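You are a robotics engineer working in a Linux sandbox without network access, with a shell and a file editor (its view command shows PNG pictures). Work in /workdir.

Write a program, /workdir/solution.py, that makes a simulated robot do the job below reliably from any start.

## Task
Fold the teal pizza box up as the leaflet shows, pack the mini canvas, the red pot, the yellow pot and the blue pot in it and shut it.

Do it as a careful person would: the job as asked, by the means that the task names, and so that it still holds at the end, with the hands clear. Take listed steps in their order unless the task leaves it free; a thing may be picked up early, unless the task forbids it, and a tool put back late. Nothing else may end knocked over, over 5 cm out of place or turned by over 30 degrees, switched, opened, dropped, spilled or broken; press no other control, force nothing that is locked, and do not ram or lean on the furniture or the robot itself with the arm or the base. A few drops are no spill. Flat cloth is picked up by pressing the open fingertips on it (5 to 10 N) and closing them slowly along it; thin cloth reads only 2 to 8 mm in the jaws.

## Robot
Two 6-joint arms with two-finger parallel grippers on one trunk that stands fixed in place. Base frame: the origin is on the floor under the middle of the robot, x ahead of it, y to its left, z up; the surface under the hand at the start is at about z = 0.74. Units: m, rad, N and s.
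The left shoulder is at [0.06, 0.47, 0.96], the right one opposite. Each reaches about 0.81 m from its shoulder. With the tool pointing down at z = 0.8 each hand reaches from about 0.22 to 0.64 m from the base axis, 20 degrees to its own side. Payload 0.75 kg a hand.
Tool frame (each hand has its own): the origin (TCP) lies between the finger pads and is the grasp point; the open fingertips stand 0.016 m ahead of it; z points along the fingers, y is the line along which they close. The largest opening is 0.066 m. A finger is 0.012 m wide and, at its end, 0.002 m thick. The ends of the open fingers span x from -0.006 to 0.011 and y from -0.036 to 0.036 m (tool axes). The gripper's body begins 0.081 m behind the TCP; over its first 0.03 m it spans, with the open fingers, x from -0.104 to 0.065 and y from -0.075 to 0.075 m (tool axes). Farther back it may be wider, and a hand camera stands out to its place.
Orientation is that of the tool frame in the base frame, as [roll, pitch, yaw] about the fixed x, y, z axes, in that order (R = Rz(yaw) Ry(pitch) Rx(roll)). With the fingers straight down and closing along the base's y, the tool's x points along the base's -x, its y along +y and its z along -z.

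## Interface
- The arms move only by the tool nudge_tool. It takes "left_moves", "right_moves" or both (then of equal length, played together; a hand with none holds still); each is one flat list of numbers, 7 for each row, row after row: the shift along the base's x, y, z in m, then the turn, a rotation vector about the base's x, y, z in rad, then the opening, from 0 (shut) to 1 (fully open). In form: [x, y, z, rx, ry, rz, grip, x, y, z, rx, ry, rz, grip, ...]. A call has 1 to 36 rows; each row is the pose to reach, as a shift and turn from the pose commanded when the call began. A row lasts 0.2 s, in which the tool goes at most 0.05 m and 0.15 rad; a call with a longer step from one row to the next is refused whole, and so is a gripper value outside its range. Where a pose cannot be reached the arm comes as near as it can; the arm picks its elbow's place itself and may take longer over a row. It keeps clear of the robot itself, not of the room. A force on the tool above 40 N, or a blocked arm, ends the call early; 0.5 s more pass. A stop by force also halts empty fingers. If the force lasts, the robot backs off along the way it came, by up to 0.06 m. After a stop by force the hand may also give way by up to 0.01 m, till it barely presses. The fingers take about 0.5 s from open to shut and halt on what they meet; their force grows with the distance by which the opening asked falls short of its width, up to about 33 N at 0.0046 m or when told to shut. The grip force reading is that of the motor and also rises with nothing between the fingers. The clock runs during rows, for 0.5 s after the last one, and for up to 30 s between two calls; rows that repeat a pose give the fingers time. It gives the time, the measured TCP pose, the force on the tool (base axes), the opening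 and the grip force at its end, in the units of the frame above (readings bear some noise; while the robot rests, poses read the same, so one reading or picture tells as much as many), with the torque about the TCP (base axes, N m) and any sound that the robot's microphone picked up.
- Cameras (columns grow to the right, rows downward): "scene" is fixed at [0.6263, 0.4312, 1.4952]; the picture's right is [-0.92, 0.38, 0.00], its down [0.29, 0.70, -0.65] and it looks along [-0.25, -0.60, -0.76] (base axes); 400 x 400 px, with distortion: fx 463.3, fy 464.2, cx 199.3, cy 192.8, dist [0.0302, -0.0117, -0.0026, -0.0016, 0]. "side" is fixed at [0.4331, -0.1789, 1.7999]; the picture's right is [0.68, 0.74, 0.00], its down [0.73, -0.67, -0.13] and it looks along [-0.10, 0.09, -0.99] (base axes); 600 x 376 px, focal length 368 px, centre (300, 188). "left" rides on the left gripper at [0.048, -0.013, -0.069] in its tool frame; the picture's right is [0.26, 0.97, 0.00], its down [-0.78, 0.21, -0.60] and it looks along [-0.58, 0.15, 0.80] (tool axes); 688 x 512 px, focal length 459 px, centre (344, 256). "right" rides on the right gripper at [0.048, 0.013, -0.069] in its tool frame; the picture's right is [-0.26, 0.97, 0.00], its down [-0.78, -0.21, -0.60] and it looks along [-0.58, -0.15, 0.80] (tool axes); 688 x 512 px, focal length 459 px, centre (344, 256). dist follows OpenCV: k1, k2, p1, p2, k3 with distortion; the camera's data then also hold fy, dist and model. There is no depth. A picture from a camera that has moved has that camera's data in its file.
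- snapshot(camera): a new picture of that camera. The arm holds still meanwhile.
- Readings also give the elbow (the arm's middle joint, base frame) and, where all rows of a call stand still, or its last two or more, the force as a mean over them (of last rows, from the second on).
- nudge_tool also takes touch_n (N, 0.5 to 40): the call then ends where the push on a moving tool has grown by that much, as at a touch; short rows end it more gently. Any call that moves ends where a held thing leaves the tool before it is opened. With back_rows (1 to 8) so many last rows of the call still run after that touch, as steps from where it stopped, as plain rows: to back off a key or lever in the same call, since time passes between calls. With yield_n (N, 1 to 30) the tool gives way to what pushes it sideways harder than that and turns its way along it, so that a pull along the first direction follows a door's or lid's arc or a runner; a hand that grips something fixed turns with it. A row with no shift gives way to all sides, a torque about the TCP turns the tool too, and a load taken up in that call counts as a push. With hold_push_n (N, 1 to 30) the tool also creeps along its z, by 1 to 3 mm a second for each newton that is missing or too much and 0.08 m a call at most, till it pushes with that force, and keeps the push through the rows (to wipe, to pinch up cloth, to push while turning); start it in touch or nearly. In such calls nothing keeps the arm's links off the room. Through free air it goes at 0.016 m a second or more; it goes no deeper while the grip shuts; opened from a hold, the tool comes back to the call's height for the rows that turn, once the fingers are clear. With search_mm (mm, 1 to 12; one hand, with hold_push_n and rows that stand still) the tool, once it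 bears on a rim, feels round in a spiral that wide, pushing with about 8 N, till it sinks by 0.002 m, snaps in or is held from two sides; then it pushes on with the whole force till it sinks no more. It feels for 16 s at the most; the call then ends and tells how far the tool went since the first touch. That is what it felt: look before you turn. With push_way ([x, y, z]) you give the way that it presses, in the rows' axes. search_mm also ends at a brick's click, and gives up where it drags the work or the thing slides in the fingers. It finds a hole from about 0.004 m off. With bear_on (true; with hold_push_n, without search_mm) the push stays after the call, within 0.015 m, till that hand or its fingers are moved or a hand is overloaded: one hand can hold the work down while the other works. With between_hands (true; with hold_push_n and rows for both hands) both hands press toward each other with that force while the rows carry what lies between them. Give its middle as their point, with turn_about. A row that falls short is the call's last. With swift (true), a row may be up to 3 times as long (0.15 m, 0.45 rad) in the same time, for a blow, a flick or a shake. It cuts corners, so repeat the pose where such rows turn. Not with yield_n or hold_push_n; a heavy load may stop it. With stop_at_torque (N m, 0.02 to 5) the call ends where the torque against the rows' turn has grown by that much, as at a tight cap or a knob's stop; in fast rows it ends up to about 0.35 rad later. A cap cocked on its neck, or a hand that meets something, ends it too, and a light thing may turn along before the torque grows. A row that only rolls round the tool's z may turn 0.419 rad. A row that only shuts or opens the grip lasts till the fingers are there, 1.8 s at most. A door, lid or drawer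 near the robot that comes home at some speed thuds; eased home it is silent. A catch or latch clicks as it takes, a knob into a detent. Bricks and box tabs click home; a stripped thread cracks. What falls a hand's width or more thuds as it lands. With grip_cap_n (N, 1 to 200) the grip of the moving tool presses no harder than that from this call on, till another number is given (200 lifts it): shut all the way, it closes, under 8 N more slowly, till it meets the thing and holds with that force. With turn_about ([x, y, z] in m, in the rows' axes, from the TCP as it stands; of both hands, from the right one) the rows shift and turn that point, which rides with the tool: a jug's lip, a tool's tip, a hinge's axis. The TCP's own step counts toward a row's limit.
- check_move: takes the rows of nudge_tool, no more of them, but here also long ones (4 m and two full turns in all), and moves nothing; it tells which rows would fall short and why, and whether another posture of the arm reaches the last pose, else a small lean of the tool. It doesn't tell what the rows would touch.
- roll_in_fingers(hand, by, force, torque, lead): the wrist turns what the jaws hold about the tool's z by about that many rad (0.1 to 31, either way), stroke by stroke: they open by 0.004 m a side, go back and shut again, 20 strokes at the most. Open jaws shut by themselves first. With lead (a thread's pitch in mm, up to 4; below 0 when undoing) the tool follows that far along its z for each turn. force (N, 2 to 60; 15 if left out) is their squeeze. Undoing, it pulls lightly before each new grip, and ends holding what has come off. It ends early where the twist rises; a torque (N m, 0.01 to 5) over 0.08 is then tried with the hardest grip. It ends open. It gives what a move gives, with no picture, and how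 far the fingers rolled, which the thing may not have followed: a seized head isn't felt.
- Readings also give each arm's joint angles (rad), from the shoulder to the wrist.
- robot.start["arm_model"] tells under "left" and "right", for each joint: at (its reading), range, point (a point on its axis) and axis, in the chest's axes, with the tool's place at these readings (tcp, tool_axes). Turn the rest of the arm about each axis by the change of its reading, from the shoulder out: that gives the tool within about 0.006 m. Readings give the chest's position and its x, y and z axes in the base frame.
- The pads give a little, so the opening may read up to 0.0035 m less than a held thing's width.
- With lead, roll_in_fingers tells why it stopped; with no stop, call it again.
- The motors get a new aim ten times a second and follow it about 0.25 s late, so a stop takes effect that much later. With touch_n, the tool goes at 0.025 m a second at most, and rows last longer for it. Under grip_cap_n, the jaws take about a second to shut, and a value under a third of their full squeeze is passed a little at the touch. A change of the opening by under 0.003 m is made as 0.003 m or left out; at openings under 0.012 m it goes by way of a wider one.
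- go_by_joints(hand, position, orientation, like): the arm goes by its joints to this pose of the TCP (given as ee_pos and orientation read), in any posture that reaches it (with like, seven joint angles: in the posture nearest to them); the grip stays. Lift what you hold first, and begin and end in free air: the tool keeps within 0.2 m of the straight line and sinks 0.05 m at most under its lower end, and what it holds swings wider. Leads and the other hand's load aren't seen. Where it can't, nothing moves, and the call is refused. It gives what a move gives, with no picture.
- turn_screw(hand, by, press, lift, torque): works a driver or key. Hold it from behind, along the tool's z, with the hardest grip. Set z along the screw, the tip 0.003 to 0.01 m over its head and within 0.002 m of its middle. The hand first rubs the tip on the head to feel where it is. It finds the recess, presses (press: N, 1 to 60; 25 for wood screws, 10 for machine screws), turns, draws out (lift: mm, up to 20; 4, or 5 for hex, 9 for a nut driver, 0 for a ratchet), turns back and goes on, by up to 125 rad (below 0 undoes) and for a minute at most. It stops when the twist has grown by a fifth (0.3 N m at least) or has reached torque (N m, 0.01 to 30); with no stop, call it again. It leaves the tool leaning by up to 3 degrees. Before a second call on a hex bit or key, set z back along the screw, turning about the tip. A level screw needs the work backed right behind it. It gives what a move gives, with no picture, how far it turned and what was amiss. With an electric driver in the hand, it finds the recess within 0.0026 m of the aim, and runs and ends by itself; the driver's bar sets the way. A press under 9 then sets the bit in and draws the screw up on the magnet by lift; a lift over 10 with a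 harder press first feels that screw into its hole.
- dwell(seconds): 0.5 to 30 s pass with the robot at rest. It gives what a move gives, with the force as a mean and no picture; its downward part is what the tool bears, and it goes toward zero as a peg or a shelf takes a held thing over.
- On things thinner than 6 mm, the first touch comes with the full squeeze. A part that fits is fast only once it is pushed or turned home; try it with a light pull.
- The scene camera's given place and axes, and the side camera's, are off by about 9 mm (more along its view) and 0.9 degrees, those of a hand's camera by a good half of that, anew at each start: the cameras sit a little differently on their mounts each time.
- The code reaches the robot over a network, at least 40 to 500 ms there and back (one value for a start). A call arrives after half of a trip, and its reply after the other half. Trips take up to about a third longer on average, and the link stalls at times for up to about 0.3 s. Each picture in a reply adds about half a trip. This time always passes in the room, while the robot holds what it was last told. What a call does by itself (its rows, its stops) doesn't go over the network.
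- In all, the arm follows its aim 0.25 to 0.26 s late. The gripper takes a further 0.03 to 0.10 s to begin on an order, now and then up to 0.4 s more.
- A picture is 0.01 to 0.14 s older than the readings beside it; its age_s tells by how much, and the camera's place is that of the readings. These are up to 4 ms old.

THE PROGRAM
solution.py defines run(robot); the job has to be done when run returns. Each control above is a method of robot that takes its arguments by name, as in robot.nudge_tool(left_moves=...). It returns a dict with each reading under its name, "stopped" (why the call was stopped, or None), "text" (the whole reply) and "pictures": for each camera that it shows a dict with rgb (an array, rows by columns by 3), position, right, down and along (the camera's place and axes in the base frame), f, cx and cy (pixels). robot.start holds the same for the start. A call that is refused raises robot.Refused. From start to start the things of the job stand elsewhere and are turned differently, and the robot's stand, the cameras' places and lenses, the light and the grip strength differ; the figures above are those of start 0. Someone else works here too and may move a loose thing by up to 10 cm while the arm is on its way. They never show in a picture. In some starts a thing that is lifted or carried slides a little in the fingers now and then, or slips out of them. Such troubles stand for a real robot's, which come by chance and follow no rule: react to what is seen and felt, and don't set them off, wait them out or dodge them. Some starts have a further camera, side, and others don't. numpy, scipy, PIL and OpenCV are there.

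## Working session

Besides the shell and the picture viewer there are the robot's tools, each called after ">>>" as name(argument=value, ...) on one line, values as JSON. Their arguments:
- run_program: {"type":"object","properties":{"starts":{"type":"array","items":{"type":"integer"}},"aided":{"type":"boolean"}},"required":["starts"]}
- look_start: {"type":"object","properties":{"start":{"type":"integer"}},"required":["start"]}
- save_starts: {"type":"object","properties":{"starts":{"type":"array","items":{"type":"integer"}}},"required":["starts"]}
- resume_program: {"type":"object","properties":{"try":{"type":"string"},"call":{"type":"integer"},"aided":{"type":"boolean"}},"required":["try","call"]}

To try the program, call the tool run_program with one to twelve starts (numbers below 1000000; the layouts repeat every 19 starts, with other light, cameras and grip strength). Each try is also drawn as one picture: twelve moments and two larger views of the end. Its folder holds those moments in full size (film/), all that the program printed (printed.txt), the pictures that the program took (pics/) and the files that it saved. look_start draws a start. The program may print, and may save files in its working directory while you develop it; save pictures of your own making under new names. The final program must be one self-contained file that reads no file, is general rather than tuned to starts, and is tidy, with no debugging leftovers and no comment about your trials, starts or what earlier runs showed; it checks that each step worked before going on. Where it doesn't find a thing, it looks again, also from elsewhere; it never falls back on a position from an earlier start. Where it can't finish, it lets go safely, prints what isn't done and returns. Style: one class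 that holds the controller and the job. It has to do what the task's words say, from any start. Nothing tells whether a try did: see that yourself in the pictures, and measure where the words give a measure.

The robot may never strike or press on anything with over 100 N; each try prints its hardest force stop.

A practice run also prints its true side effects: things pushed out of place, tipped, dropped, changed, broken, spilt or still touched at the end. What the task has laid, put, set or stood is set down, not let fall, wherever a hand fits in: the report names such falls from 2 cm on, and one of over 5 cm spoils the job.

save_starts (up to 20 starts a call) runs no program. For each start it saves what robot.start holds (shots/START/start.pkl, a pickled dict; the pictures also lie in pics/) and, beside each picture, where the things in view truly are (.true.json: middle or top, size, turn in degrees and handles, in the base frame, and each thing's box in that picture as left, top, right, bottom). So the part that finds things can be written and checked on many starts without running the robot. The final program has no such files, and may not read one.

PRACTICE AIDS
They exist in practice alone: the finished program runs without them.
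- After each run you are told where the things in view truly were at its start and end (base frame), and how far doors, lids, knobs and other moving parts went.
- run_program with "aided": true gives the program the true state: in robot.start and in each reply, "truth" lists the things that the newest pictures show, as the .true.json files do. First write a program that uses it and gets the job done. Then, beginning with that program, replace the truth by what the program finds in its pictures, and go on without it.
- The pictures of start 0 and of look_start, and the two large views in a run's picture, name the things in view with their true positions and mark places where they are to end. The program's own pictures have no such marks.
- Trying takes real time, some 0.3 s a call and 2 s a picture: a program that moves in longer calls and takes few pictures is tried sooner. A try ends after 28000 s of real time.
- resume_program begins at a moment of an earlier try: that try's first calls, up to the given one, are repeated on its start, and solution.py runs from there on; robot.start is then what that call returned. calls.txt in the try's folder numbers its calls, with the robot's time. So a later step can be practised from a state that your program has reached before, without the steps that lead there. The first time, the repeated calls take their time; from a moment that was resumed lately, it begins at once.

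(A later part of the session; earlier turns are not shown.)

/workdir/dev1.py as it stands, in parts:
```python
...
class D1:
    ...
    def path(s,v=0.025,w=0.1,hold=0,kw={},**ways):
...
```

View /workdir/runs/067_start93/film.png

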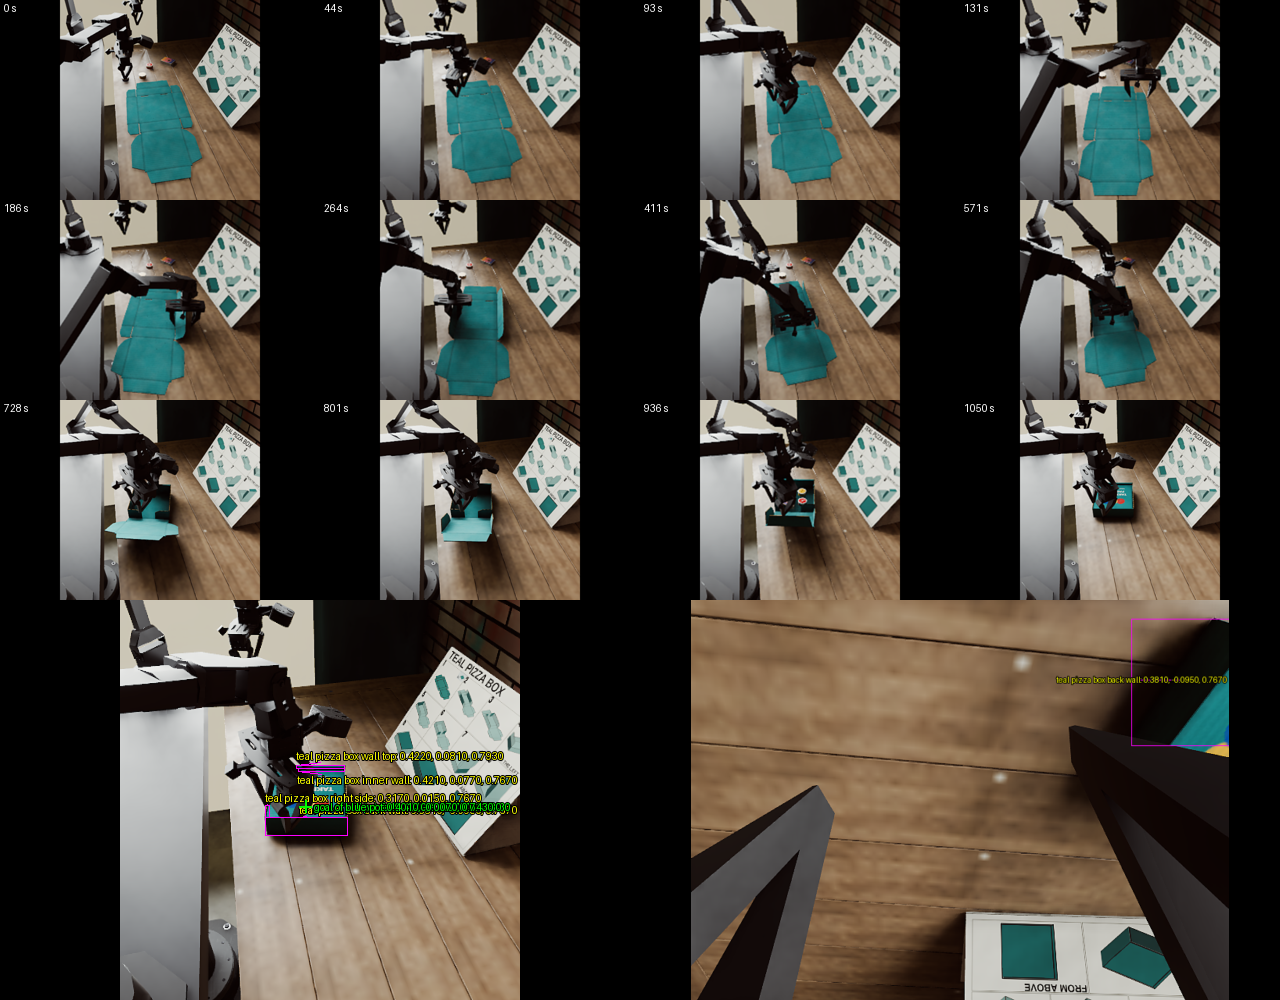

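```bash
cd /workdir; grep -v "peer\|rise" runs/067_start93/log.txt | sed -E 's/ (Rs|Ls|Rfe|Lfe)=(89|90)//g' | cut -c1-175 | awk '/STEP 11/{print; exit} {print}'
```

```text
296   m curl_front_wall:1584 l[  -1 -208   42] e[-1  0 -1] o39.9/0 | 375,-40,178 Rs=86 Ls=86 Rfe=88 Lfe=88 Rbe=-8 Lbe=-8 fw=48
297   m curl_front_wall:1591 l[  -2 -167   52] e[-2 -1 -1] o50.8/0 | 375,-40,178 Rs=86 Ls=86 Rfe=88 Lfe=88 Rbe=-8 Lbe=-8 fw=53
298   m curl_front_wall:1591 l[  -1 -129   59] e[-1  1  1] o65.7/0 | 375,-40,178 Rs=86 Ls=86 Rfe=88 Lfe=88 Rbe=-8 Lbe=-8 fw=80 top=2
299   m curl_front_wall:1591 l[  1 -98  57] e[ 1 -4 -5] o65.0/0 | 375,-40,178 Rs=86 Ls=86 Rfe=94 Lfe=94 Rbe=-8 Lbe=-8 fw=91 top=22 iw=12
300   m curl_front_wall:1591 l[  0 -78  55] e[ 0 -5 -5] o53.8/0 | 376,-40,178 Rs=86 Ls=86 Rfe=97 Lfe=97 Rbe=-8 Lbe=-8 fw=91 top=53 iw=10
301   m curl_front_wall:1591 l[ -1 -71  46] e[-1 -4 -3] o53.8/0 | 376,-40,178 Rs=86 Ls=86 Rfe=97 Lfe=97 Rbe=-8 Lbe=-8 fw=91 top=73 iw=16
302   m curl_front_wall:1591 l[ -2 -73  36] e[-2 -3 -2] o45.9/0 | 376,-40,178 Rs=88 Ls=88 Rfe=95 Lfe=95 Rbe=-8 Lbe=-8 fw=91 top=79 iw=34
303   m curl_front_wall:1591 l[ -2 -75  28] e[-2  1  2] o36.3/0 | 376,-40,178 Rfe=92 Lfe=92 Rbe=-8 Lbe=-8 fw=90 top=97 iw=35
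304   m curl_front_wall:1591 l[ -3 -80  26] e[-3  1  5] o26.1/4 | 376,-40,178 Rfe=91 Lfe=92 Rbe=-8 Lbe=-8 fw=90 top=98 iw=50
305   m curl_front_wall:1591 l[ -3 -83  26] e[-3  2  6] o20.5/6 | 376,-40,178 Lfe=91 Rbe=-8 Lbe=-8 fw=90 top=97 iw=60
306   m latch_front_wall:1604 l[ -3 -82  26] e[-3  0  6] o20.1/12 | 376,-40,178 Rbe=-8 Lbe=-8 fw=90 top=97 iw=61
307   m latch_front_wall:1607 l[ -3 -84  26] e[-3 -1  4] o18.2/13 | 376,-40,178 Rbe=-8 Lbe=-8 fw=89 top=96 iw=63
308   m latch_front_wall:1604 l[ -4 -84  25] e[-4  0  5] o19.1/16 | 376,-40,178 Rbe=-8 Lbe=-8 fw=89 top=96 iw=63
309   m latch_front_wall:1607 l[ -3 -84  27] e[-3  0  4] o17.8/15 | 376,-40,178 Rbe=-8 Lbe=-8 fw=89 top=96 iw=64
310   m latch_front_wall:1604 l[ -4 -84  26] e[-4  0  6] o18.8/24 | 376,-40,178 Rbe=-8 Lbe=-8 fw=89 top=96 iw=64
311   m latch_front_wall:1607 l[ -4 -86  27] e[-4 -2  5] o13.2/19 | 376,-40,178 Rbe=-8 Lbe=-8 fw=89 top=73 iw=99
312   m latch_front_wall:1604 l[ -4 -87  25] e[-4  0  5] o12.5/17 | 376,-40,178 Rs=88 Ls=88 Rbe=-8 Lbe=-8 fw=89 top=73 iw=99
313   m latch_front_wall:1607 l[ -4 -86  25] e[-4  0  4] o12.5/27 | 376,-40,178 Rs=88 Ls=88 Rbe=-8 Lbe=-8 fw=90 top=70 iw=109
314 !! None ['heard: click, click']
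314   m latch_front_wall:1610 l[ -3 -89   3] e[-3 -1 -7] o8.6/14 | 376,-40,178 Rbe=-8 Lbe=-8 fw=90 top=80 iw=100
315   m latch_front_wall:1615 l[  0 -86  11] e[ 0  1 -1] o29.7/0 | 375,-39,179 Rbe=-8 Lbe=-8 fw=90 top=80 iw=99
316   m latch_front_wall:1616 l[  0 -86  69] e[ 0  1 -6] o29.7/0 | 375,-39,179 Rbe=-8 Lbe=-8 fw=90 top=80 iw=99
318   m latch_front_wall:1618 r[  0 169 111] e[ 0 -1  1] o66.0/0 | 374,-40,179 Rbe=-7 fw=90 top=80 iw=99
319   m latch_front_wall:1619 l[ -1 -86  60] e[-1 -1 -2] o0.0/21 | 374,-40,179 Rbe=-7 fw=90 top=80 iw=99
321   m latch_front_wall:1621 l[ -1 -85  52] e[-1  1 -2] o0.0/21 | 374,-39,179 Rbe=-7 fw=90 top=91 iw=89
322   m latch_front_wall:1622 l[  2 -84  98] e[ 2  1 -2] o0.0/21 | 373,-38,179 Rbe=-7 Lbe=-8 fw=89 top=92 iw=87
322 STEP 7 locking the front wall t=594 wall=73 cpu=1 | 373,-38,179 Rbe=-7 Lbe=-8 fw=89 top=92 iw=87 e(1,-1,-0.4,t-0) Ls-4 Rbe-4 top-10 iw+10
332   v 1 right 134 e(-3,1,0.7,t-0) Ls-4 Rbe-4 top-10 iw+10
332   v 1 left 77 e(-3,1,0.8,t-0) Ls-4 Rbe-4 top-10 iw+10
334   m grab_front:1651 l[ -3 -90  19] e[-3 -2 -3] o41.3/0 | 373,-38,179 Rbe=-7 Lbe=-8 fw=89 top=92 iw=87
336   m clamp:1346 l[  0 -92  17] e[ 0 -4 -5] o8.6/20 | 373,-35,180 Rbe=-7 Lbe=-8 fw=90 top=92 iw=89
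337   m carry_box:1677 l[  0 -93  16] e[ 0 -5 -6] o8.6/20 | 373,-35,180 Rbe=-7 Lbe=-8 fw=90 top=92 iw=89
339   m fold_ear:1499 l[  1 -94  16] e[ 1 -6 -6] o8.6/21 r[ 95 128  36] e[ 0 -2  2] o50.2/0 | 372,-34,180 Rbe=-7 fw=90 top=92 iw=89
341   m clamp:1346 l[  2 -94  16] e[ 2 -6 -6] o8.6/20 r[ 96 131  30] e[ 1  2 -3] o2.3/12 | 373,-33,181 Rbe=-11 fw=90 top=92 iw=89
342   m fold_ear:1502 l[  8 -87  17] e[ 8  1 -5] o8.6/21 r[68 48 34] e[ 2 -4  1] o2.3/12 | 366,-40,181 Rbe=148 Lbe=-8 fw=90 top=92 iw=89
344   m fold_ear:1505 l[  6 -90  17] e[ 6 -2 -5] o8.6/20 r[44 88 33] e[ 0  0 -1] o2.3/12 | 367,-38,180 Rbe=89 Lbe=-8 fw=90 top=92 iw=89
345   m fold_ear:1506 l[  5 -90  17] e[ 5 -2 -5] o8.6/21 r[44 90 33] e[ 0  2 -1] o30.4/0 | 368,-37,180 Rbe=88 Lbe=-8 fw=90 top=92 iw=89
348   m fold_ear:1499 l[  5 -91  16] e[ 5 -3 -6] o8.6/20 r[-94 131  33] e[-1  1  0] o50.2/0 | 368,-36,180 Lbe=-8 fw=90 top=92 iw=89
350   m clamp:1346 l[  5 -91  16] e[ 5 -3 -6] o8.6/20 r[-92 129  31] e[ 1  0 -2] o2.3/11 | 369,-36,181 Lbe=-9 fw=90 top=92 iw=89
351   m fold_ear:1502 l[  3 -92  17] e[ 3 -4 -5] o8.6/20 r[-60  47  32] e[ 5 -5 -1] o2.3/12 | 370,-36,180 Rbe=88 Lbe=148 fw=90 top=92 iw=89
353   m fold_ear:1505 l[  2 -92  17] e[ 2 -4 -5] o8.6/20 r[-41  84  32] e[ 3 -4 -1] o2.3/12 | 372,-35,180 Rbe=88 Lbe=90 fw=90 top=92 iw=89
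354   m fold_ear:1506 l[  2 -93  16] e[ 2 -5 -6] o8.6/21 r[-45  89  33] e[ 0  0 -1] o30.4/0 | 371,-35,180 Rbe=88 Lbe=88 fw=90 top=92 iw=89
355 STEP 8 turning the back ears in t=681 wall=213 cpu=2 | 371,-35,180 Rbe=88 Lbe=88 fw=90 top=92 iw=89 e(-1,-2,-0.2,t0) Ls-4 top-10 iw+8
356   m carry_box:1677 l[ -2 -93  16] e[-2 -5 -6] o8.6/20 | 397,-8,166 Rbe=88 Lbe=88 fw=90 top=91 iw=89
357   m carry_box:1677 l[  3 -90  16] e[ 3 -2 -6] o9.2/23 | 395,2,166 t27 Lbe=88 fw=90 top=91 iw=90 bw=-11 lid=-3
363   v 3 scene 130 e(8,4,0.7,t1) Ls-4 top-9 iw+7
363   v 3 right 146 e(-1,0,-0.1,t1) Ls-4 top-9 iw+7
365   m take_panel:1704 l[  9 -84  12] e[ 10   5 -10] o8.6/20 r[ 10 331 -45] e[2 1 0] o66.0/0 | 385,-1,165 t32 fw=90 top=91 iw=90 lid=-2
367   m clamp:1346 l[ 10 -83  11] e[ 10   5 -11] o8.6/20 r[  5 329 -44] e[-3 -1  1] o2.0/27 | 385,-1,165 t32 fw=90 top=91 iw=90 lid=-3
368   m raise_lid:1742 l[  5 -87  16] e[ 5  1 -6] o8.6/21 r[  6 261 172] e[-1  2 -1] o2.0/27 | 384,-12,164 t2 fw=90 top=91 iw=90 lid=15 flap=-3
369   m swing:1714 l[  5 -87  16] e[ 5  1 -6] o8.6/20 r[  2  74 236] e[-6  3 -1] o2.0/27 | 384,-12,163 fw=90 top=91 iw=90 lid=14 flap=-2
371   m swing:1717 l[  4 -86  16] e[ 4  2 -6] o8.6/20 r[  6 292 135] e[-1  0  0] o2.0/27 | 385,-13,164 fw=90 top=91 iw=90
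372   m swing:1718 l[  4 -86  15] e[ 4  2 -7] o8.6/20 r[  6 292 134] e[-1  0 -1] o33.7/0 | 385,-13,164 fw=90 top=91 iw=90
373   m swing:1719 l[  4 -86  15] e[ 4  2 -7] o8.6/21 r[  6 358 179] e[ 0 -1  0] o33.7/0 | 385,-13,164 Rbe=88 Lbe=88 fw=90 top=91 iw=90
379   v 5 scene 160 e(-4,-1,1.0,t0) Ls-4 top-9 iw+7
379   v 5 right 113 e(-3,-0,0.9,t0) Ls-4 top-9 iw+7
379 STEP 9 raising the lid t=730 wall=316 cpu=3 | 385,-13,164 Rbe=88 Lbe=88 fw=90 top=91 iw=90 e(-3,-0,0.9,t0) Ls-4 top-9 iw+7
380   m carry_box:1677 l[  5 -90  15] e[ 5 -2 -7] o8.6/20 | 388,-3,165 t20 fw=90 top=91 iw=90
386   v 7 scene 168 e(-2,0,1.8,t1) Ls-4 top-9 iw+7
386   v 7 right 150 e(-2,2,1.1,t1) Ls-4 top-9 iw+7
388   m take_panel:1704 l[  9 -85  13] e[ 9  3 -9] o8.6/20 r[106 248  91] e[-1  1 -2] o65.7/0 | 384,-7,165 t20 fw=90 top=91 iw=90
390   m clamp:1346 l[  9 -85  14] e[ 9  3 -8] o8.6/21 r[108 245  95] e[ 0 -2  2] o2.0/28 | 384,-7,165 t20 fw=90 top=91 iw=90 lid=-2
391   m swing:1714 l[  5 -86  20] e[ 5  2 -2] o8.9/22 r[ 70 242 102] e[ 7  1 -1] o2.6/27 | 386,-5,163 t19 fw=90 top=91 iw=90 lid=-12 Rw=141 flap=-34
393   m swing:1717 l[  4 -86  20] e[ 4  2 -2] o8.9/21 r[ 85 235 114] e[1 0 0] o2.0/27 | 386,-4,162 t19 fw=90 top=91 iw=90 lid=-6 Rw=84 flap=-17
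394   m swing:1718 l[  7 -81  18] e[ 7  7 -4] o8.6/21 r[ 85 234 115] e[ 0 -1  1] o34.0/0 | 381,-8,162 t19 fw=90 top=91 iw=90 lid=-3 Rw=84 flap=-17
395   m swing:1719 l[  7 -81  18] e[ 7  7 -4] o8.6/20 r[ 82 271 183] e[-1 -1 -1] o34.0/0 | 381,-8,162 t19 fw=90 top=91 iw=90 lid=-3 Rw=84 flap=-17
397   m take_panel:1704 l[  7 -82  18] e[ 8  6 -5] o8.6/21 r[-103  243   90] e[ 1 -1  0] o66.0/0 | 381,-8,162 t20 fw=90 top=91 iw=90 lid=-3 flap=-17
399   m clamp:1346 l[  7 -82  18] e[ 8  6 -5] o8.6/21 r[-105  245   88] e[-1  2 -1] o2.0/27 | 382,-8,163 t21 fw=90 top=91 iw=90 lid=-5 Lw=4 flap=-17
400   m swing:1714 l[  8 -82  17] e[ 8  6 -5] o9.2/22 r[-61 240 101] e[-2  1  1] o2.0/27 | 390,-10,169 t20 fw=90 top=91 iw=90 lid=-2 Lw=144 flap=-31
402   m swing:1717 l[  9 -82  17] e[ 9  6 -5] o8.9/21 r[-81 232 112] e[0 0 1] o2.0/27 | 387,-9,168 t19 fw=90 top=91 iw=90 Lw=84 flap=-17
403   m swing:1718 l[  9 -82  17] e[ 9  6 -5] o8.6/20 r[-82 232 112] e[0 0 1] o34.0/0 | 385,-8,166 t19 fw=90 top=91 iw=90 Lw=83 flap=-17
404   m swing:1719 l[  9 -82  17] e[ 9  6 -5] o8.6/20 r[-85 270 182] e[0 1 0] o34.0/0 | 385,-8,166 t19 fw=90 top=91 iw=90 Lw=83 flap=-17
404 STEP 10 folding the wings t=794 wall=465 cpu=4 | 385,-8,166 t19 fw=90 top=91 iw=90 Lw=83 flap=-17 e(-2,3,0.1,t2) Ls-4 top-9 iw+7 lid-5 Lw+5
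405   m carry_box:1677 l[  1 -92  15] e[ 1 -4 -7] o8.6/20 | 394,-9,166 Rbe=88 Lbe=88 fw=90 top=91 iw=90 bw=34
411   v 9 scene 117 e(-1,-2,0.7,t0) Ls-4 top-9 iw+7
411   v 9 right 144 e(-2,-0,0.9,t0) Ls-4 top-9 iw+7
413   m take_panel:1704 l[  1 -91  15] e[ 1 -4 -7] o8.6/20 r[ -9 288 127] e[ 3 -2  1] o66.0/0 | 394,-9,166 fw=90 top=91 iw=90 Lw=83 flap=-17
415   m clamp:1346 l[  0 -91  16] e[ 0 -3 -6] o8.6/20 r[-12 289 126] e[ 0 -1  0] o2.0/27 | 394,-9,166 fw=90 top=91 iw=90 Lw=83 flap=-17
416   m swing:1714 l[  1 -90  16] e[ 1 -2 -6] o8.6/20 r[ -9 267 130] e[ 2 -1  1] o2.0/28 | 392,-10,166 fw=90 top=91 iw=90 Rw=84 Lw=83 flap=116
418   m swing:1717 l[  1 -90  15] e[ 1 -2 -7] o8.6/20 r[-11 276 136] e[0 0 1] o2.0/26 | 393,-11,166 fw=90 top=91 iw=90 Lw=83 flap=68
419   m swing:1718 l[  1 -90  15] e[ 1 -2 -7] o8.6/20 r[-11 276 137] e[0 0 2] o34.0/0 | 393,-11,166 fw=90 top=91 iw=90 Lw=83 flap=68
420   m swing:1719 l[  1 -90  15] e[ 1 -2 -7] o8.6/21 r[-11 260 214] e[0 0 1] o34.0/0 | 393,-11,166 fw=90 top=91 iw=90 Lw=83 flap=68
420 STEP 11 folding the flap t=829 wall=546 cpu=5 | 393,-11,166 fw=90 top=91 iw=90 Lw=83 flap=68 e(-1,2,0.9,t0) Ls-4 top-9 iw+7 lid-5
```

```bash
cd /workdir && grep -v "peer\|rise" runs/067_start93/log.txt | sed -E 's/ (Rs|Ls|Rfe|Lfe|Rbe|Lbe|fw|top|iw)=(88|89|90|91)//g; s/ Ls-4 top-9 iw\+7//' | cut -c1-165 | awk '/STEP 11/{f=1} f'; cat src/d_look.py src/e_things.py
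```

```text
420 STEP 11 folding the flap t=829 wall=546 cpu=5 | 393,-11,166 Lw=83 flap=68 e(-1,2,0.9,t0) lid-5
421   m carry_box:1677 l[  2 -92  15] e[ 2 -4 -7] o8.6/20 | 412,22,165 Lw=83 flap=68
422   m drop_front:1683 l[  2 -93  16] e[ 2 -5 -6] o27.4/0 | 411,23,165 flap=68
436   v 12 right 151 e(-2,-1,1.1,t-0) top-7 iw+7
436   v 12 left 54 e(-2,-1,1.1,t-0) top-7 iw+7
436   v 12 left 34 e(-3,-0,1.2,t-0) top-7 iw+7
439   s 13 left mini canvas near 1.2 [0. 2.]
441   m transfer:1163 l[ -63 -348   28] e[-1 -2  0] o65.3/0 | 411,23,165 bw=34 Rw=84 Lw=83 flap=68
443   m transfer:1165 l[ -59 -346    1] e[ 3  0 -3] o65.3/0 | 411,23,165 bw=34 Rw=84 Lw=83 flap=68
444   m transfer:1166 l[ -59 -345    1] e[ 3  0 -4] o44.6/16 | 411,23,165 bw=34 Rw=84 Lw=83 flap=68
445   m transfer:1170 l[29 31 68] e[ 2  1 -2] o44.6/15 | 411,23,165 bw=34 flap=68
447   m transfer:1173 l[28 29  4] e[ 1 -1 -2] o44.9/15 | 411,23,165 bw=34 flap=68
448   m transfer:1178 l[29 27  5] e[ 2 -3 -3] o59.7/0 | 413,23,165 bw=33 flap=68
449   m transfer:1179 l[ 26  28 103] e[-1 -2 -5] o59.7/0 | 413,23,165 bw=33 flap=68
454   s 14 right mini canvas near 1.2 [-0. -0.]
454 STEP 12 packing the mini canvas t=882 wall=619 cpu=7 | 413,23,165 bw=33 Rw=84 e(-5,-0,1.2,t-0) top-7 iw+7 bw+4 lid-5 Rw+4
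457   s 15 left red pot near 11.9 [-1.  2.]
461   m transfer:1163 l[  49 -287   28] e[-1  1  0] o58.7/0 | 413,23,165 Rw=84 Lw=83 flap=68
462   m transfer:1165 l[  45 -286    3] e[ 0  2 -2] o58.7/0 | 413,23,165 Rw=84 Lw=83 flap=68
463   m transfer:1166 l[  43 -286    3] e[-3  1 -2] o38.3/16 | 413,23,165 Rw=84 Lw=83 flap=68
464   m transfer:1170 l[-36  36  66] e[ 0  0 -4] o38.3/16 | 413,23,165 bw=33 flap=68
466   m transfer:1173 l[-34  36   5] e[ 2 -1 -2] o38.3/16 | 413,23,165 bw=33 flap=68
467   m transfer:1178 l[-35  37   5] e[ 2  0 -3] o49.2/0 | 415,22,165 bw=33 flap=68
468   m transfer:1179 l[-35  27 103] e[ 0 -5 -4] o49.2/0 | 415,22,165 bw=33 flap=68
473   s 16 right red pot near 17.9 [-0.  1.]
473 STEP 13 packing the red pot t=911 wall=658 cpu=7 | 415,22,165 bw=33 Rw=84 Lw=83 e(-7,1,1.2,t-0) top-7 iw+7 bw+4 lid-4 Rw+4
478   s 17 left yellow pot near 6.0 [-2.  1.]
480   m transfer:1163 l[  77 -189   28] e[-1 -1 -1] o60.1/0 | 415,22,165 Rw=84 Lw=83 flap=68
482   m transfer:1165 l[  79 -188    3] e[ 1 -1 -2] o60.1/0 | 415,22,165 Rw=84 Lw=83 flap=68
483   m transfer:1166 l[  78 -187    3] e[ 0  0 -2] o38.3/15 | 415,22,165 Rw=84 Lw=83 flap=68
484   m transfer:1170 l[-34 -40  67] e[ 0 -2 -3] o38.3/16 | 415,22,165 flap=68
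486   m transfer:1173 l[-33 -39   6] e[ 1 -1 -1] o38.3/15 | 415,22,165 bw=33 flap=68
487   m transfer:1178 l[-34 -38  10] e[0 0 3] o49.2/0 | 415,22,165 bw=33 flap=68
488   m transfer:1179 l[-34 -37 105] e[ 0  1 -2] o49.2/0 | 415,22,165 flap=68
491   s 18 left yellow pot near 9.1 [0. 0.]
491 STEP 14 packing the yellow pot t=937 wall=692 cpu=8 | 415,22,165 Rw=84 flap=68 e(-7,1,1.2,t-0) top-7 iw+7 Rw+4
494   s 19 left blue pot near 8.9 [-1.  0.]
496   m transfer:1163 l[ 167 -162   27] e[-1 -2 -2] o59.1/0 | 415,22,165 Rw=84 Lw=83 flap=68
498   m transfer:1165 l[ 167 -161    3] e[ 0 -1 -2] o59.1/0 | 415,22,165 Rw=84 Lw=83 flap=68
499   m transfer:1166 l[ 170 -162    3] e[ 2 -2 -2] o38.3/16 | 415,22,165 Rw=84 Lw=83 flap=68
500   m transfer:1170 l[ 34 -42  69] e[ 0  0 -1] o38.3/16 | 415,22,165 bw=33 flap=68
502   m transfer:1173 l[ 34 -45   6] e[ 0 -3 -1] o38.3/15 | 415,22,165 bw=33 flap=68
503   m transfer:1178 l[ 34 -45   6] e[ 0 -3 -1] o49.5/0 | 414,23,166 bw=33 flap=68
504   m transfer:1179 l[ 32 -43 107] e[-2 -1 -1] o49.5/0 | 414,23,166 flap=68
507   s 20 left blue pot near 19.2 [ 0. -1.]
507 STEP 15 packing the blue pot t=960 wall=725 cpu=8 | 414,23,166 Rw=84 flap=68 e(-6,-0,0.2,t-0) top-7 iw+7 lid-4 Rw+4
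515   v 22 right 104 e(-6,-0,0.1,t-0) top-7 iw+7 lid-4 Rw+4
515   v 22 left 52 e(-5,0,0.1,t-0) top-7 iw+7 lid-4 Rw+4
517   m grab_front:1651 l[ -2 -90  22] e[-2 -2  0] o38.9/0 | 414,23,166 Rw=84 flap=68
519   m clamp:1346 l[  2 -89  20] e[ 2 -1 -2] o8.6/20 | 414,22,166 Rw=84 flap=68
520   m carry_box:1677 l[  1 -89  20] e[ 1 -1 -2] o8.6/20 | 414,21,166 Rw=84 flap=68
521   m carry_box:1677 l[ -3 -94  20] e[-3 -6 -2] o8.6/20 | 401,-9,166 Rw=84 flap=68
522   m drop_front:1683 l[ -4 -90  20] e[-4 -2 -2] o27.7/0 | 401,-9,166 Rw=84 flap=68
529   v 24 right 141 e(-7,-1,0.4,t-0) top-6 iw+6 lid-4 Rw+4
529   v 24 left 56 e(-5,-0,0.2,t-0) top-6 iw+6 lid-4 Rw+4
533   m shut:1821 l[ -2 -88  55] e[-2 -4  1] o0.0/21 | 401,-9,166 Rw=84 flap=68
535   m shut:1824 l[ -2 -88  55] e[-2 -4  1] o0.0/21 r[  2 311  44] e[2 1 0] o66.0/0 | 401,-9,166 Lw=83 flap=68
536   m shut:1826 l[ -2 -88  55] e[-2 -4  1] o0.0/21 r[  1 256 123] e[ 1 -2  3] o66.0/0 | 401,-9,166 Rw=84 Lw=83 flap=68
537   m shut:1826 l[ -2 -89  55] e[-2 -5  1] o0.0/22 r[  2 182 165] e[ 2 -2  0] o66.0/0 | 401,-9,166 lid=3 Rw=84 Lw=83 flap=68
538   m shut:1826 l[ -2 -89  55] e[-2 -5  1] o0.0/21 r[  2 117 164] e[ 2 -2  2] o66.0/0 | 401,-9,166 lid=6 Rw=84 Lw=83 flap=68
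539   m shut:1826 l[ -2 -89  55] e[-2 -5  1] o0.0/21 r[  2  75 138] e[2 0 0] o37.6/0 | 401,-9,166 bw=90 lid=19 Rw=84 Lw=83 flap=68
540   m shut:1826 l[ -2 -89  55] e[-2 -5  1] o0.0/21 r[  1  40 120] e[1 2 1] o0.0/22 | 401,-9,166 bw=90 lid=38 Rw=84 Lw=83 flap=68
541   m shut:1826 l[ -2 -89  55] e[-2 -5  1] o0.0/20 r[  1  26 102] e[ 1 -1  2] o0.0/21 | 401,-9,166 bw=90 lid=53 Rw=87 Lw=87 flap=68
542   m shut:1826 l[ -2 -89  55] e[-2 -5  1] o0.0/21 r[ 1 17 88] e[ 1 -1  3] o0.0/21 | 401,-9,166 bw=90 lid=65 Rw=87 Lw=87 flap=68
543   m shut:1827 l[   0 -106   90] e[ 0 -1 -2] o0.0/21 | 401,-6,167 bw=90 lid=66 Rw=87 Lw=87 flap=67
544   m shut:1828 l[  2 -67  92] e[ 2  1 -6] o0.0/21 | 403,-1,167 bw=90 lid=61 Rw=87 Lw=87 flap=129
545   m shut:1829 l[  3 -73  60] e[ 3  3 -2] o0.0/22 r[ 0 10 73] e[ 0 -3  4] o0.0/22 | 403,-1,167 bw=86 lid=80 Rw=88 Lw=88 flap=126
546   m shut:1830 l[  -2 -141   99] e[-2 -1 -1] o0.0/22 | 403,-2,167 bw=86 lid=81 Rw=88 Lw=88 flap=92
547   m shut:1831 l[  -1 -141  100] e[-1 -1  0] o0.0/21 r[ 2 13 52] e[ 2  1 -3] o0.0/21 | 401,-5,167 bw=88 lid=94 Rw=88 Lw=88
549   m shut:1833 l[  -1 -141  101] e[-1 -1  1] o0.0/21 r[  1  10 114] e[ 1 -1 -1] o0.0/22 | 402,-5,167 bw=88 lid=94 Rw=88 Lw=88 flap=86
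559   v 26 right 80 e(-7,0,-0.5,t-0) top-8 iw+7 Lw-4
559   v 26 left 64 e(-6,1,-0.6,t-0) top-8 iw+7 Lw-4
559 STEP 16 shutting the box t=1046 wall=854 cpu=10 | 402,-5,167 lid=94 Rw=88 Lw=88 flap=86 e(-6,1,-0.6,t-0) top-8 iw+7 Lw-4
    # --------------------------------------------------------------------------- looking

    def park(self, hand):
        """Take a hand up and aside, where it is out of the other's way."""
        box, place = self.box_points(), REST[hand].copy()
        place[2] = box[length((box - place)[:, :2]) < 170, 2].max(initial=place[2] - 70) + 70
        if length(self.goal(hand)[:3, 3] - place) > 20:
            self.rise(hand, 90)
            self.glide(hand, Aim(shift(place) @ tool(20 * SIDE[hand])))

    def make_room(self, hand, point):
        """Park the other hand if it is idle and near a point that this hand is to go to."""
        other = OTHER[hand]
        if not self.arms[other].busy and length(self.goal(other)[:2, 3] - point[:2]) < 300:
            self.park(other)

    def peer(self, hand, target, look, height, lean=0, roll=0):
        """Take a picture of a point over the open fingers, from as near this pose as is safe."""
        target = np.asarray(target, float)
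        point = target + height * (Z - heading(look) * np.tan(np.radians(SIGHT + lean)))
        for _ in range(30):
            pose = shift(point) @ spin(heading(look), roll) @ tool(look, lean, look + 180)
            if inside(AIRSPACE, point) and self.reaches(hand, pose):
                break
            point = point + 0.05 * (REST[hand] - point) * (1, 1, 0)
            sight = target - point
            if length(sight[:2]) > 30:
                look = bearing(sight)
            lean = np.clip(np.degrees(np.arctan2(length(sight[:2]), height)) - SIGHT, -20, 30)
        self.make_room(hand, point)
        self.glide(hand, Aim(pose, OPEN))
        self.move(hand, Aim(pose))
        return self.view(hand)

    def in_room(self, x, y, z=0):
        """A point of the box frame."""
        return carry(box_pose(self.mean), (x, y, z))

    def box_place(self):
        return self.mean[PLACE]

    def box_points(self):
        return on_panels(panel_poses(self.mean), DOTS.panel, DOTS.points)

    def blank_middle(self):
        """Middle of the part of the blank that doesn't lie under the robot's beam."""
        points = self.box_points()
        return points[points[:, 0] > min(230, points[:, 0].max() - 50)].mean(0)

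    def find_blank(self):
        """Find the blank in the fixed camera's picture and make sure of it from close by."""
        for hand in SIDE:
            self.park(hand)
        views = [self.view(camera, self.robot.start) for camera in SIDE] + [self.view('scene')]
        for hand, looks in (('right', (40, -20)), ('left', (-50, -10)), ('right', (-70, 100))):
            places = self.search_box(views, (400, -100, 0), (200, 240, 176))
            self.suppose_box(places[0])
            near = [self.peer(hand, self.blank_middle(), look, 190) for look in looks]
            for view in near:
                self.absorb_fingers(view)
            views += near
            if self.choose_place(self.search_box(views, (400, -100, 0), (200, 240, 176)), near):
                return
        raise Setback('the blank is not to be seen')

    def track_box(self, *views):
        """Update the state from these pictures; search round about if the box has moved far.

        Crease angles that are suspected besides the expected ones are tried too.
        """
        guesses = [partial(self.expect, angles, 7) for angles in [{}] + self.suspicions]
        if self.choose(guesses, views, 25):
            self.suspicions = []
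            return
        sights = [(hand, look) for hand, look in (('right', 30), ('left', -50)) if not self.arms[hand].busy]
        for hand, _ in sights:
            self.park(hand)
        scene = self.view('scene')
        views = [self.peer(hand, self.in_room(0, 0), look, 220) for hand, look in sights]
        if not (self.choose(guesses, views, 50 * len(views)) or self.choose_place(
                self.search_box([scene, *views], self.box_place(), (120, 120, 48)), views)):
            raise Setback('the box is not to be seen')
        self.suspicions = []

    def calibrate(self, hand):
        """Look at the flat blank in many postures, to learn the errors of an arm and its camera."""
        side = SIDE[hand]
        for x, y, look, height, lean, roll in (
                (0, 0, 50, 190, 0, 0), (0, 0, 60, 100, 0, 0), (60, 0, 0, 130, -15, 15),
                (-60, 0, 90, 130, 15, -15), (0, 0, 130, 150, 0, 0), (0, 50, -30, 150, 0, 0),
                (0, 0, -90, 120, -10, 0), (0, 0, 50, 60, 25, 0)):
            target = self.in_room(x, (y + 30) * side + 20)
            view = self.peer(hand, target, look * side, height, lean, roll)
            self.absorb_fingers(view)
            self.absorb(view)

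    def survey(self, name):
        """Search the table for a thing, and note the other things that show on the way."""
        sightings = []
        for hand, x, y, look in islice(self.outlooks, len(OUTLOOKS)):
            view = self.peer(hand, (x, y, TABLE), look, 210)
            finds = {other: self.spot(view, other) for other in THINGS if other not in self.places}
            self.places.update({other: pose for other, (score, pose) in finds.items() if score > 1})
            if name in self.places:
                return
            sightings.append(finds[name])
        if not self.confirm(name, max(sightings, key=lambda sighting: sighting[0])[1][:3, 3]):
            raise Setback(f'the {name} is not to be seen')

    def confirm(self, name, point, hand=None):
        """Look for a thing from close by and note its pose. Tells whether it is near that point."""
        for turn in (0, -50, -100):
            eye = hand or min(SIDE, key=lambda side: length(SHOULDER[side] - point))
            look = np.clip(bearing(point - SHOULDER[eye]), -90, 20) + turn
            score, pose = self.spot(self.peer(eye, point, look, 100), name, point)
            if score > 1 and length(pose[:3, 3] - point) < 25:
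                self.places[name] = pose
                return True
            if score > 1:
                point = pose[:3, 3]
            elif turn:
                break
        return False

    def locate(self, name, hand=None):
        """Find out exactly where a thing lies now."""
        for _ in range(3):
            if name not in self.places:
                self.survey(name)
            if self.confirm(name, self.places.pop(name)[:3, 3], hand):
                return
        raise Setback(f'the {name} is not to be seen from close by')

    # --------------------------------------------------------------------------- the things

    def obstacles(self, name):
        """Points of the box and of the other things."""
        return np.vstack([self.box_points()] + [carry(pose, THINGS[other].points)
                                                for other, pose in self.places.items() if other != name])

    def grasp(self, hand, name, lean, pose=None):
        """A pose of the tips that takes a thing with this lean and touches nothing else, or None."""
        thing, pose = THINGS[name], self.places[name] if pose is None else pose
        middle = pose[:3, 3] - (thing.height - 10) * Z
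        outward = bearing(middle - SHOULDER[hand])
        if thing.colour:
            looks = outward + np.array([0, -30, 30, -60, 60, -90, 90])
        else:
            looks = [outward + wrap(2 * (bearing(pose[:3, 1]) - outward)) / 2]
        others = self.obstacles(name)
        for look in looks:
            tips = shift(middle) @ tool(look, lean, look + 180) @ shift(5 * Z)
            fingers = carry(tips, np.outer((-1, 1), Y) * (thing.width / 2 + 11))
            if self.reaches(hand, tips, tips @ shift(-30 * Z)) and gap(fingers, others) > 10:
                return tips
        return None

    def delivery(self, name, grasp, point, look):
        """The turn about the upright and the shift that set a held thing on a point of a surface."""
        foot = self.places[name][:3, 3] * (1, 1, 0) + TABLE * Z
        return shift(point) @ spin(Z, look - bearing(-grasp[:3, 0])) @ shift(-foot)

    def transfer(self, hand, name, grasp, motion, height):
        """Take a thing, carry it so high over the table, set it down and let it go."""
        thing, end = THINGS[name], motion @ grasp
        self.make_room(hand, end[:3, 3])
        self.glide(hand, Aim(grasp @ shift(-60 * Z), min(thing.width + 18, OPEN)))
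        self.move(hand, Aim(grasp @ shift(-24 * Z)))
        self.settle(hand)
        self.move(hand, Aim(grasp), step=8)
        self.move(hand, Aim(grasp, 0), wait=3, grip_cap_n=16)
        if abs(self.width(hand) - thing.grip) > 6:
            raise Setback(f'the {name} is not in the jaws')
        self.arms[hand].unload = Aim(grasp)
        self.move(hand, Aim(shift(height * Z) @ grasp), Aim(shift(height * Z) @ end), loaded=True)
        self.arms[hand].unload = Aim(end)
        self.settle(hand)
        self.move(hand, Aim(shift(8 * Z) @ end), Aim(shift(-Z) @ end, wrench=-2 * np.eye(6)[2]),
                  step=10, loaded=True)
        if abs(self.width(hand) - thing.grip) > 6:
            raise Setback(f'the {name} has slipped out')
        self.places[name], self.arms[hand].unload = motion @ self.places[name], None
        self.move(hand, Aim(end, thing.width + 8), wait=1)
        self.move(hand, Aim(end @ shift(-30 * Z)), Aim(shift(70 * Z) @ end @ shift(-30 * Z)))

    def bare(self, point):
        """Whether a point is on the table and clear of the leaflet, going by where things stood."""
        beyond = any(bearing(first) >= bearing(point) and length(first[:2]) <= length(point[:2])
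                     for first in self.first_places)
        return ((beyond or inside(SURELY_TABLE, point)) and point[0] + point[1] < 850
                and bearing(point) > min(map(bearing, self.first_places)) - 2)

    def plan_aside(self, name, keep_out, reach):
        """The easiest way to move a thing out of an area, to within a reach of the left shoulder."""
        thing, start = THINGS[name], self.places[name][:3, 3]
        size, others = length(thing.points).max(), self.obstacles(name)
        spots = [np.array([x, y, TABLE]) for x in range(300, 670, 15) for y in range(-200, 400, 15)]
        spots = [spot for spot in spots if gap(spot, keep_out) > size + 28
                 and gap(spot, others) > size + 24 and gap(spot, SHOULDER['left'][None]) < reach and self.bare(spot)]
        spots.sort(key=lambda spot: length(spot - start) + 4 * max(length(spot - SHOULDER['left']) - 670, 0))
        options = []
        for hand in SIDE:
            for lean in range(0, 41, 5):
                grasp = self.grasp(hand, name, lean)
                for rank, spot in enumerate(spots if grasp is not None else []):
                    motion = self.delivery(name, grasp, spot, bearing(spot - SHOULDER[hand]))
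                    if self.reaches(hand, motion @ grasp, shift(32 * Z) @ motion @ grasp):
                        options.append((rank + lean / 3, hand, grasp, motion))
                        break
        return min(options, key=lambda option: option[0], default=(None,) * 4)[1:]

    def draw_nearer(self, name):
        """Slide a thing under a fingertip to where a hand can take it upright."""
        thing, pose = THINGS[name], self.places[name]
        others, options = self.obstacles(name), []
        for hand in SIDE:
            turn = self.leaning(hand, pose[None, :3, 3], bearing(pose[:3, 3] - SHOULDER[hand]))
            for way in bearing(SHOULDER[hand] - pose[:3, 3]) + np.arange(-45, 46, 15):
                for distance in range(30, 170, 10) if turn is not None else ():
                    slide = distance * heading(way)
                    if self.grasp(hand, name, 15, shift(slide) @ pose) is not None:
                        swept = carry(shift(np.linspace(0.2 * slide, slide, 8)) @ pose, thing.points)
                        room = min(gap(swept.reshape(-1, 3), others), 25)
                        options.append((distance - 8 * room, hand, turn, slide * 1.15))
                        break
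        if not options:
            raise Setback(f'no hand can take the {name}')
        _, hand, turn, slide = min(options, key=lambda option: option[0])
        self.drag({hand: (np.linspace(pose[:3, 3], pose[:3, 3] + slide, 2), turn)}, 6)
        self.places[name] = shift(slide / 1.15) @ pose

    def set_aside(self, name, keep_out, reach):
        for _ in range(3):
            self.locate(name, self.plan_aside(name, keep_out, reach)[0])
            hand, grasp, motion = self.plan_aside(name, keep_out, reach)
            if hand:
                return self.transfer(hand, name, grasp, motion, 32)
            self.draw_nearer(name)
        raise Setback(f'there is no way to move the {name} aside')

    def find_things(self):
        for name in THINGS:
            if name not in self.places:
                self.survey(name)
        self.first_places = [pose[:3, 3] for pose in self.places.values()]

    def clear_workplace(self):
        """Move aside what lies where the box is to be slid and folded."""
        stations = self.route() + [FOR_FRONT]
        route = np.vstack([np.linspace(start, end, 10) for start, end in zip(stations, stations[1:])])
        keep_out = carry(laid(route), EDGES.points[EDGES.cut][::3]).reshape(-1, 3)
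        keep_out = np.vstack([keep_out, carry(laid(route[::2]), DOTS.points[::2]).reshape(-1, 3)])
        for name, thing in THINGS.items():
            if name not in self.places:
                self.survey(name)
            if gap(carry(self.places[name], thing.points), keep_out) < 18:
                self.set_aside(name, keep_out, 900)

    # --------------------------------------------------------------------------- sliding the blank

    def drag(self, strokes, push):
        """Press shut fingertips on something and draw it along their paths."""
        def aim(hand, point, force=np.zeros(3)):
            return Aim(shift(point) @ strokes[hand][1], 0, np.r_[force, 0, 0, 0])

        for hand, (path, _) in strokes.items():
            if len(strokes) == 1:
                self.make_room(hand, path.mean(0))
            self.rise(hand, 70)
        for hand in sorted(strokes, key=lambda hand: length(self.goal(hand)[:3, 3] - REST[hand]), reverse=True):
            self.glide(hand, aim(hand, strokes[hand][0][0] + 50 * Z))
        self.move_both({hand: [aim(hand, path[0] + 8 * Z), aim(hand, path[0] + Z, -push * Z)]
                        for hand, (path, _) in strokes.items()}, step=12, grip_cap_n=10)
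        self.move_both({hand: [aim(hand, end + Z, push * (0.5 * (end - start) / length(end - start) - Z))
                               for start, end in zip(path, path[1:])]
                        for hand, (path, _) in strokes.items()}, step=10)
        self.move_both({hand: [aim(hand, path[-1] + Z, -push * Z), aim(hand, path[-1] + 5 * Z),
                               aim(hand, path[-1] + 70 * Z)] for hand, (path, _) in strokes.items()})

    def route(self):
        """The places through which the flat blank slides to where its sides are raised."""
        x, y, turn = self.box_place()
        turn = wrap(turn - 90) + 90
        detour = DETOUR[int(y < DETOUR[0][1] + 25 and turn > 0):] if turn < 80 else ()
        return [np.array(place, float) for place in ((x, y, turn), *detour, FOR_SIDES)]

    def plan_stroke(self, start, end):
        """Paths for fingertips that bring the blank nearer to a place, and where it will then be."""
        handles = HANDLES if self.angle('left side') + self.angle('right side') < 10 else HANDLES[abs(HANDLES[:, 0]) < 50]
        for part in np.array([1, 0.6, 0.3]) * min(1, 45 / (abs(end[2] - start[2]) + 1e-6)):
            route = np.linspace(start, start + 1.08 * part * (end - start), 5)
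            paths = np.swapaxes(carry(laid(route), handles + 2 * HALF_CARD * Z), 0, 1)
            paths = [path for path in paths if all(inside(PRESSABLE, point) for point in path)]
            strokes = {hand: [(path, self.leaning(hand, path, 20 * SIDE[hand])) for path in paths] for hand in SIDE}
            pairs = [{'left': left, 'right': right} for left in strokes['left'] for right in strokes['right']
                     if left[1] is not None and right[1] is not None
                     and (left[0] - right[0])[:, 1].min() > 130 and length(left[0][0] - right[0][0]) > 250]
            if pairs:
                return max(pairs, key=lambda pair: length(pair['left'][0][0] - pair['right'][0][0])
                           - 400 * sum(1 + turn[2, 2] for _, turn in pair.values())), start + part * (end - start)
        middle = self.blank_middle() + HALF_CARD * Z
        hand = min(SIDE, key=lambda hand: length(SHOULDER[hand] - middle))
        slide = (end - start) * (1, 1, 0) + (0.1, 0, 0)
        path = middle + np.outer((0, 1), slide * min(1, 80 / length(slide)))
        turn = self.leaning(hand, path, 20 * SIDE[hand])
        if turn is None:
            raise Setback('no hand reaches the blank')
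        return {hand: (path, turn)}, start + path[1] - path[0]

    def slide_blank(self):
        """Slide and turn the flat blank to where its sides are raised."""
        for stroke in range(14):
            start, end, *_ = self.route()
            lack, ease = start - FOR_SIDES, 1 + max(stroke - 6, 0) / 6
            if length(lack[:2]) < 14 * ease and abs(lack[2]) < 5 * ease:
                return
            strokes, reached = self.plan_stroke(start, end)
            self.drag(strokes, 8)
            self.disturb(12, 3 + abs(reached[2] - start[2]) / 6)
            self.mean[PLACE] = reached
            self.park('left')
            self.track_box(self.peer('right', self.blank_middle(), 30, 190))
        raise Setback('the blank does not slide into place')
```

```bash
cd /workdir && cat > solution.py <<'EOF'
import os,sys; sys.path.insert(0,'/workdir')
from jd import *
def run(robot):
    r=robot.start
    print(r['right_ee_pos'],r['right_wrist_force'])
    r=robot.dwell(seconds=1); print(r['right_ee_pos'],r['right_wrist_force'])
    r=robot.go_by_joints(hand='left',position=list(r['left_ee_pos']),orientation=list(r['left_orientation']),like=list(r['left_joint angles'])); print(r['right_ee_pos'],r['right_wrist_force'])
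    r=robot.dwell(seconds=1); print(r['right_ee_pos'],r['right_wrist_force'])
EOF
```

```text
(no output)
```

>>> resume_program(try="066_start93", call=311)

```text
start 93: the program ran to its end; ended at 573 s after 3 calls; force stops 0; side effects: kit box is still touched; picture: runs/068_start93/film.png
truly, at the start (base frame, m): teal pizza box middle [0.408, -0.032, 0.741], turned 177.0 degrees; mini canvas middle [0.551, 0.341, 0.749], turned -136.0 degrees; teal pizza box inside top [0.408, -0.034, 0.743], turned 177.0 degrees; red pot middle [0.433, 0.311, 0.75], turned -96.0 degrees; yellow pot middle [0.379, 0.222, 0.75], turned -60.0 degrees; blue pot middle [0.285, 0.218, 0.75], turned -122.0 degrees; teal pizza box right side middle [0.296, -0.026, 0.741], turned to 0.0 degrees (shut 90.0, open 0.0); teal pizza box right front ear middle [0.303, 0.091, 0.741], turned to -0.0 degrees (shut 90.0, open 0.0); teal pizza box right back ear middle [0.289, -0.142, 0.741], turned to 0.0 degrees (shut 90.0, open 0.0); teal pizza box front wall middle [0.415, 0.085, 0.741], turned to -0.0 degrees (shut 90.0, open 0.0); teal pizza box back wall middle [0.401, -0.15, 0.741], turned to -0.0 degrees (shut 90.0, open 0.0); teal pizza box wall top middle [0.416, 0.113, 0.741], turned to -0.0 degrees (shut 90.0, open 0.0); teal pizza box inner wall middle [0.418, 0.142, 0.741], turned to 0.0 degrees (shut 90.0, open 0.0); teal pizza box left side middle [0.52, -0.039, 0.741], turned to 0.0 degrees (shut 90.0, open 0.0); teal pizza box right lid wing middle [0.292, -0.259, 0.741], turned to 0.0 degrees (shut 90.0, open 0.0); teal pizza box left front ear middle [0.527, 0.078, 0.741], turned to -0.0 degrees (shut 90.0, open 0.0)
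truly, at the end (base frame, m): teal pizza box middle [0.376, -0.038, 0.741], turned 179.0 degrees; mini canvas middle [0.551, 0.341, 0.749], turned -136.0 degrees; teal pizza box inside top [0.376, -0.04, 0.743], turned 179.0 degrees; red pot middle [0.433, 0.311, 0.75], turned -96.0 degrees; yellow pot middle [0.379, 0.222, 0.75], turned -60.0 degrees; blue pot middle [0.285, 0.218, 0.75], turned -122.0 degrees; teal pizza box inner wall middle [0.378, 0.063, 0.803], turned to 34.5 degrees (shut 90.0, open 0.0); teal pizza box back wall middle [0.373, -0.156, 0.741], turned to 0.0 degrees (shut 90.0, open 0.0); teal pizza box wall top middle [0.379, 0.084, 0.785], turned to 55.9 degrees (shut 90.0, open 0.0); teal pizza box front wall middle [0.378, 0.069, 0.762], turned to 51.7 degrees (shut 90.0, open 0.0); teal pizza box left front ear middle [0.437, 0.049, 0.769], turned to 88.5 degrees (shut 90.0, open 0.0); teal pizza box right front ear middle [0.319, 0.052, 0.769], turned to 88.2 degrees (shut 90.0, open 0.0); teal pizza box left back ear middle [0.465, -0.157, 0.767], turned to -8.5 degrees (shut 90.0, open 0.0); teal pizza box left side middle [0.464, -0.04, 0.767], turned to 86.6 degrees (shut 90.0, open 0.0); teal pizza box right back ear middle [0.281, -0.153, 0.767], turned to -7.5 degrees (shut 90.0, open 0.0); teal pizza box right side middle [0.287, -0.036, 0.767], turned to 86.1 degrees (shut 90.0, open 0.0)
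truly, parts that move: teal pizza box right side turns from 90 (shut) to 0 (open) degrees: 0 at the start, 0 to 90.1 on the way, 86.1 at the end; teal pizza box right front ear turns from 90 (shut) to 0 (open) degrees: -0 at the start, -0 to 96.6 on the way, 88.2 at the end; teal pizza box right back ear turns from 90 (shut) to 0 (open) degrees: 0 at the start, -7.5 to 0 on the way, -7.5 at the end; teal pizza box front wall turns from 90 (shut) to 0 (open) degrees: -0 at the start, -0 to 90.8 on the way, 51.7 at the end; teal pizza box back wall turns from 90 (shut) to 0 (open) degrees: -0 at the start, -0 to 0.2 on the way, 0 at the end; teal pizza box wall top turns from 90 (shut) to 0 (open) degrees: -0 at the start, -0 to 97.4 on the way, 55.9 at the end; teal pizza box inner wall turns from 90 (shut) to 0 (open) degrees: 0 at the start, 0 to 63.3 on the way, 34.5 at the end; teal pizza box left side turns from 90 (shut) to 0 (open) degrees: 0 at the start, 0 to 90.1 on the way, 86.6 at the end
[0.373, -0.0968, 0.7619] [-1.8, -1.2, 1.5]
[0.3731, -0.0968, 0.7619] [-1.9, -1.6, 1.3]
[0.3731, -0.0968, 0.7619] [-1.2, -0.8, -0.3]
[0.3731, -0.0968, 0.7619] [-1.2, -0.7, 1.0]
```

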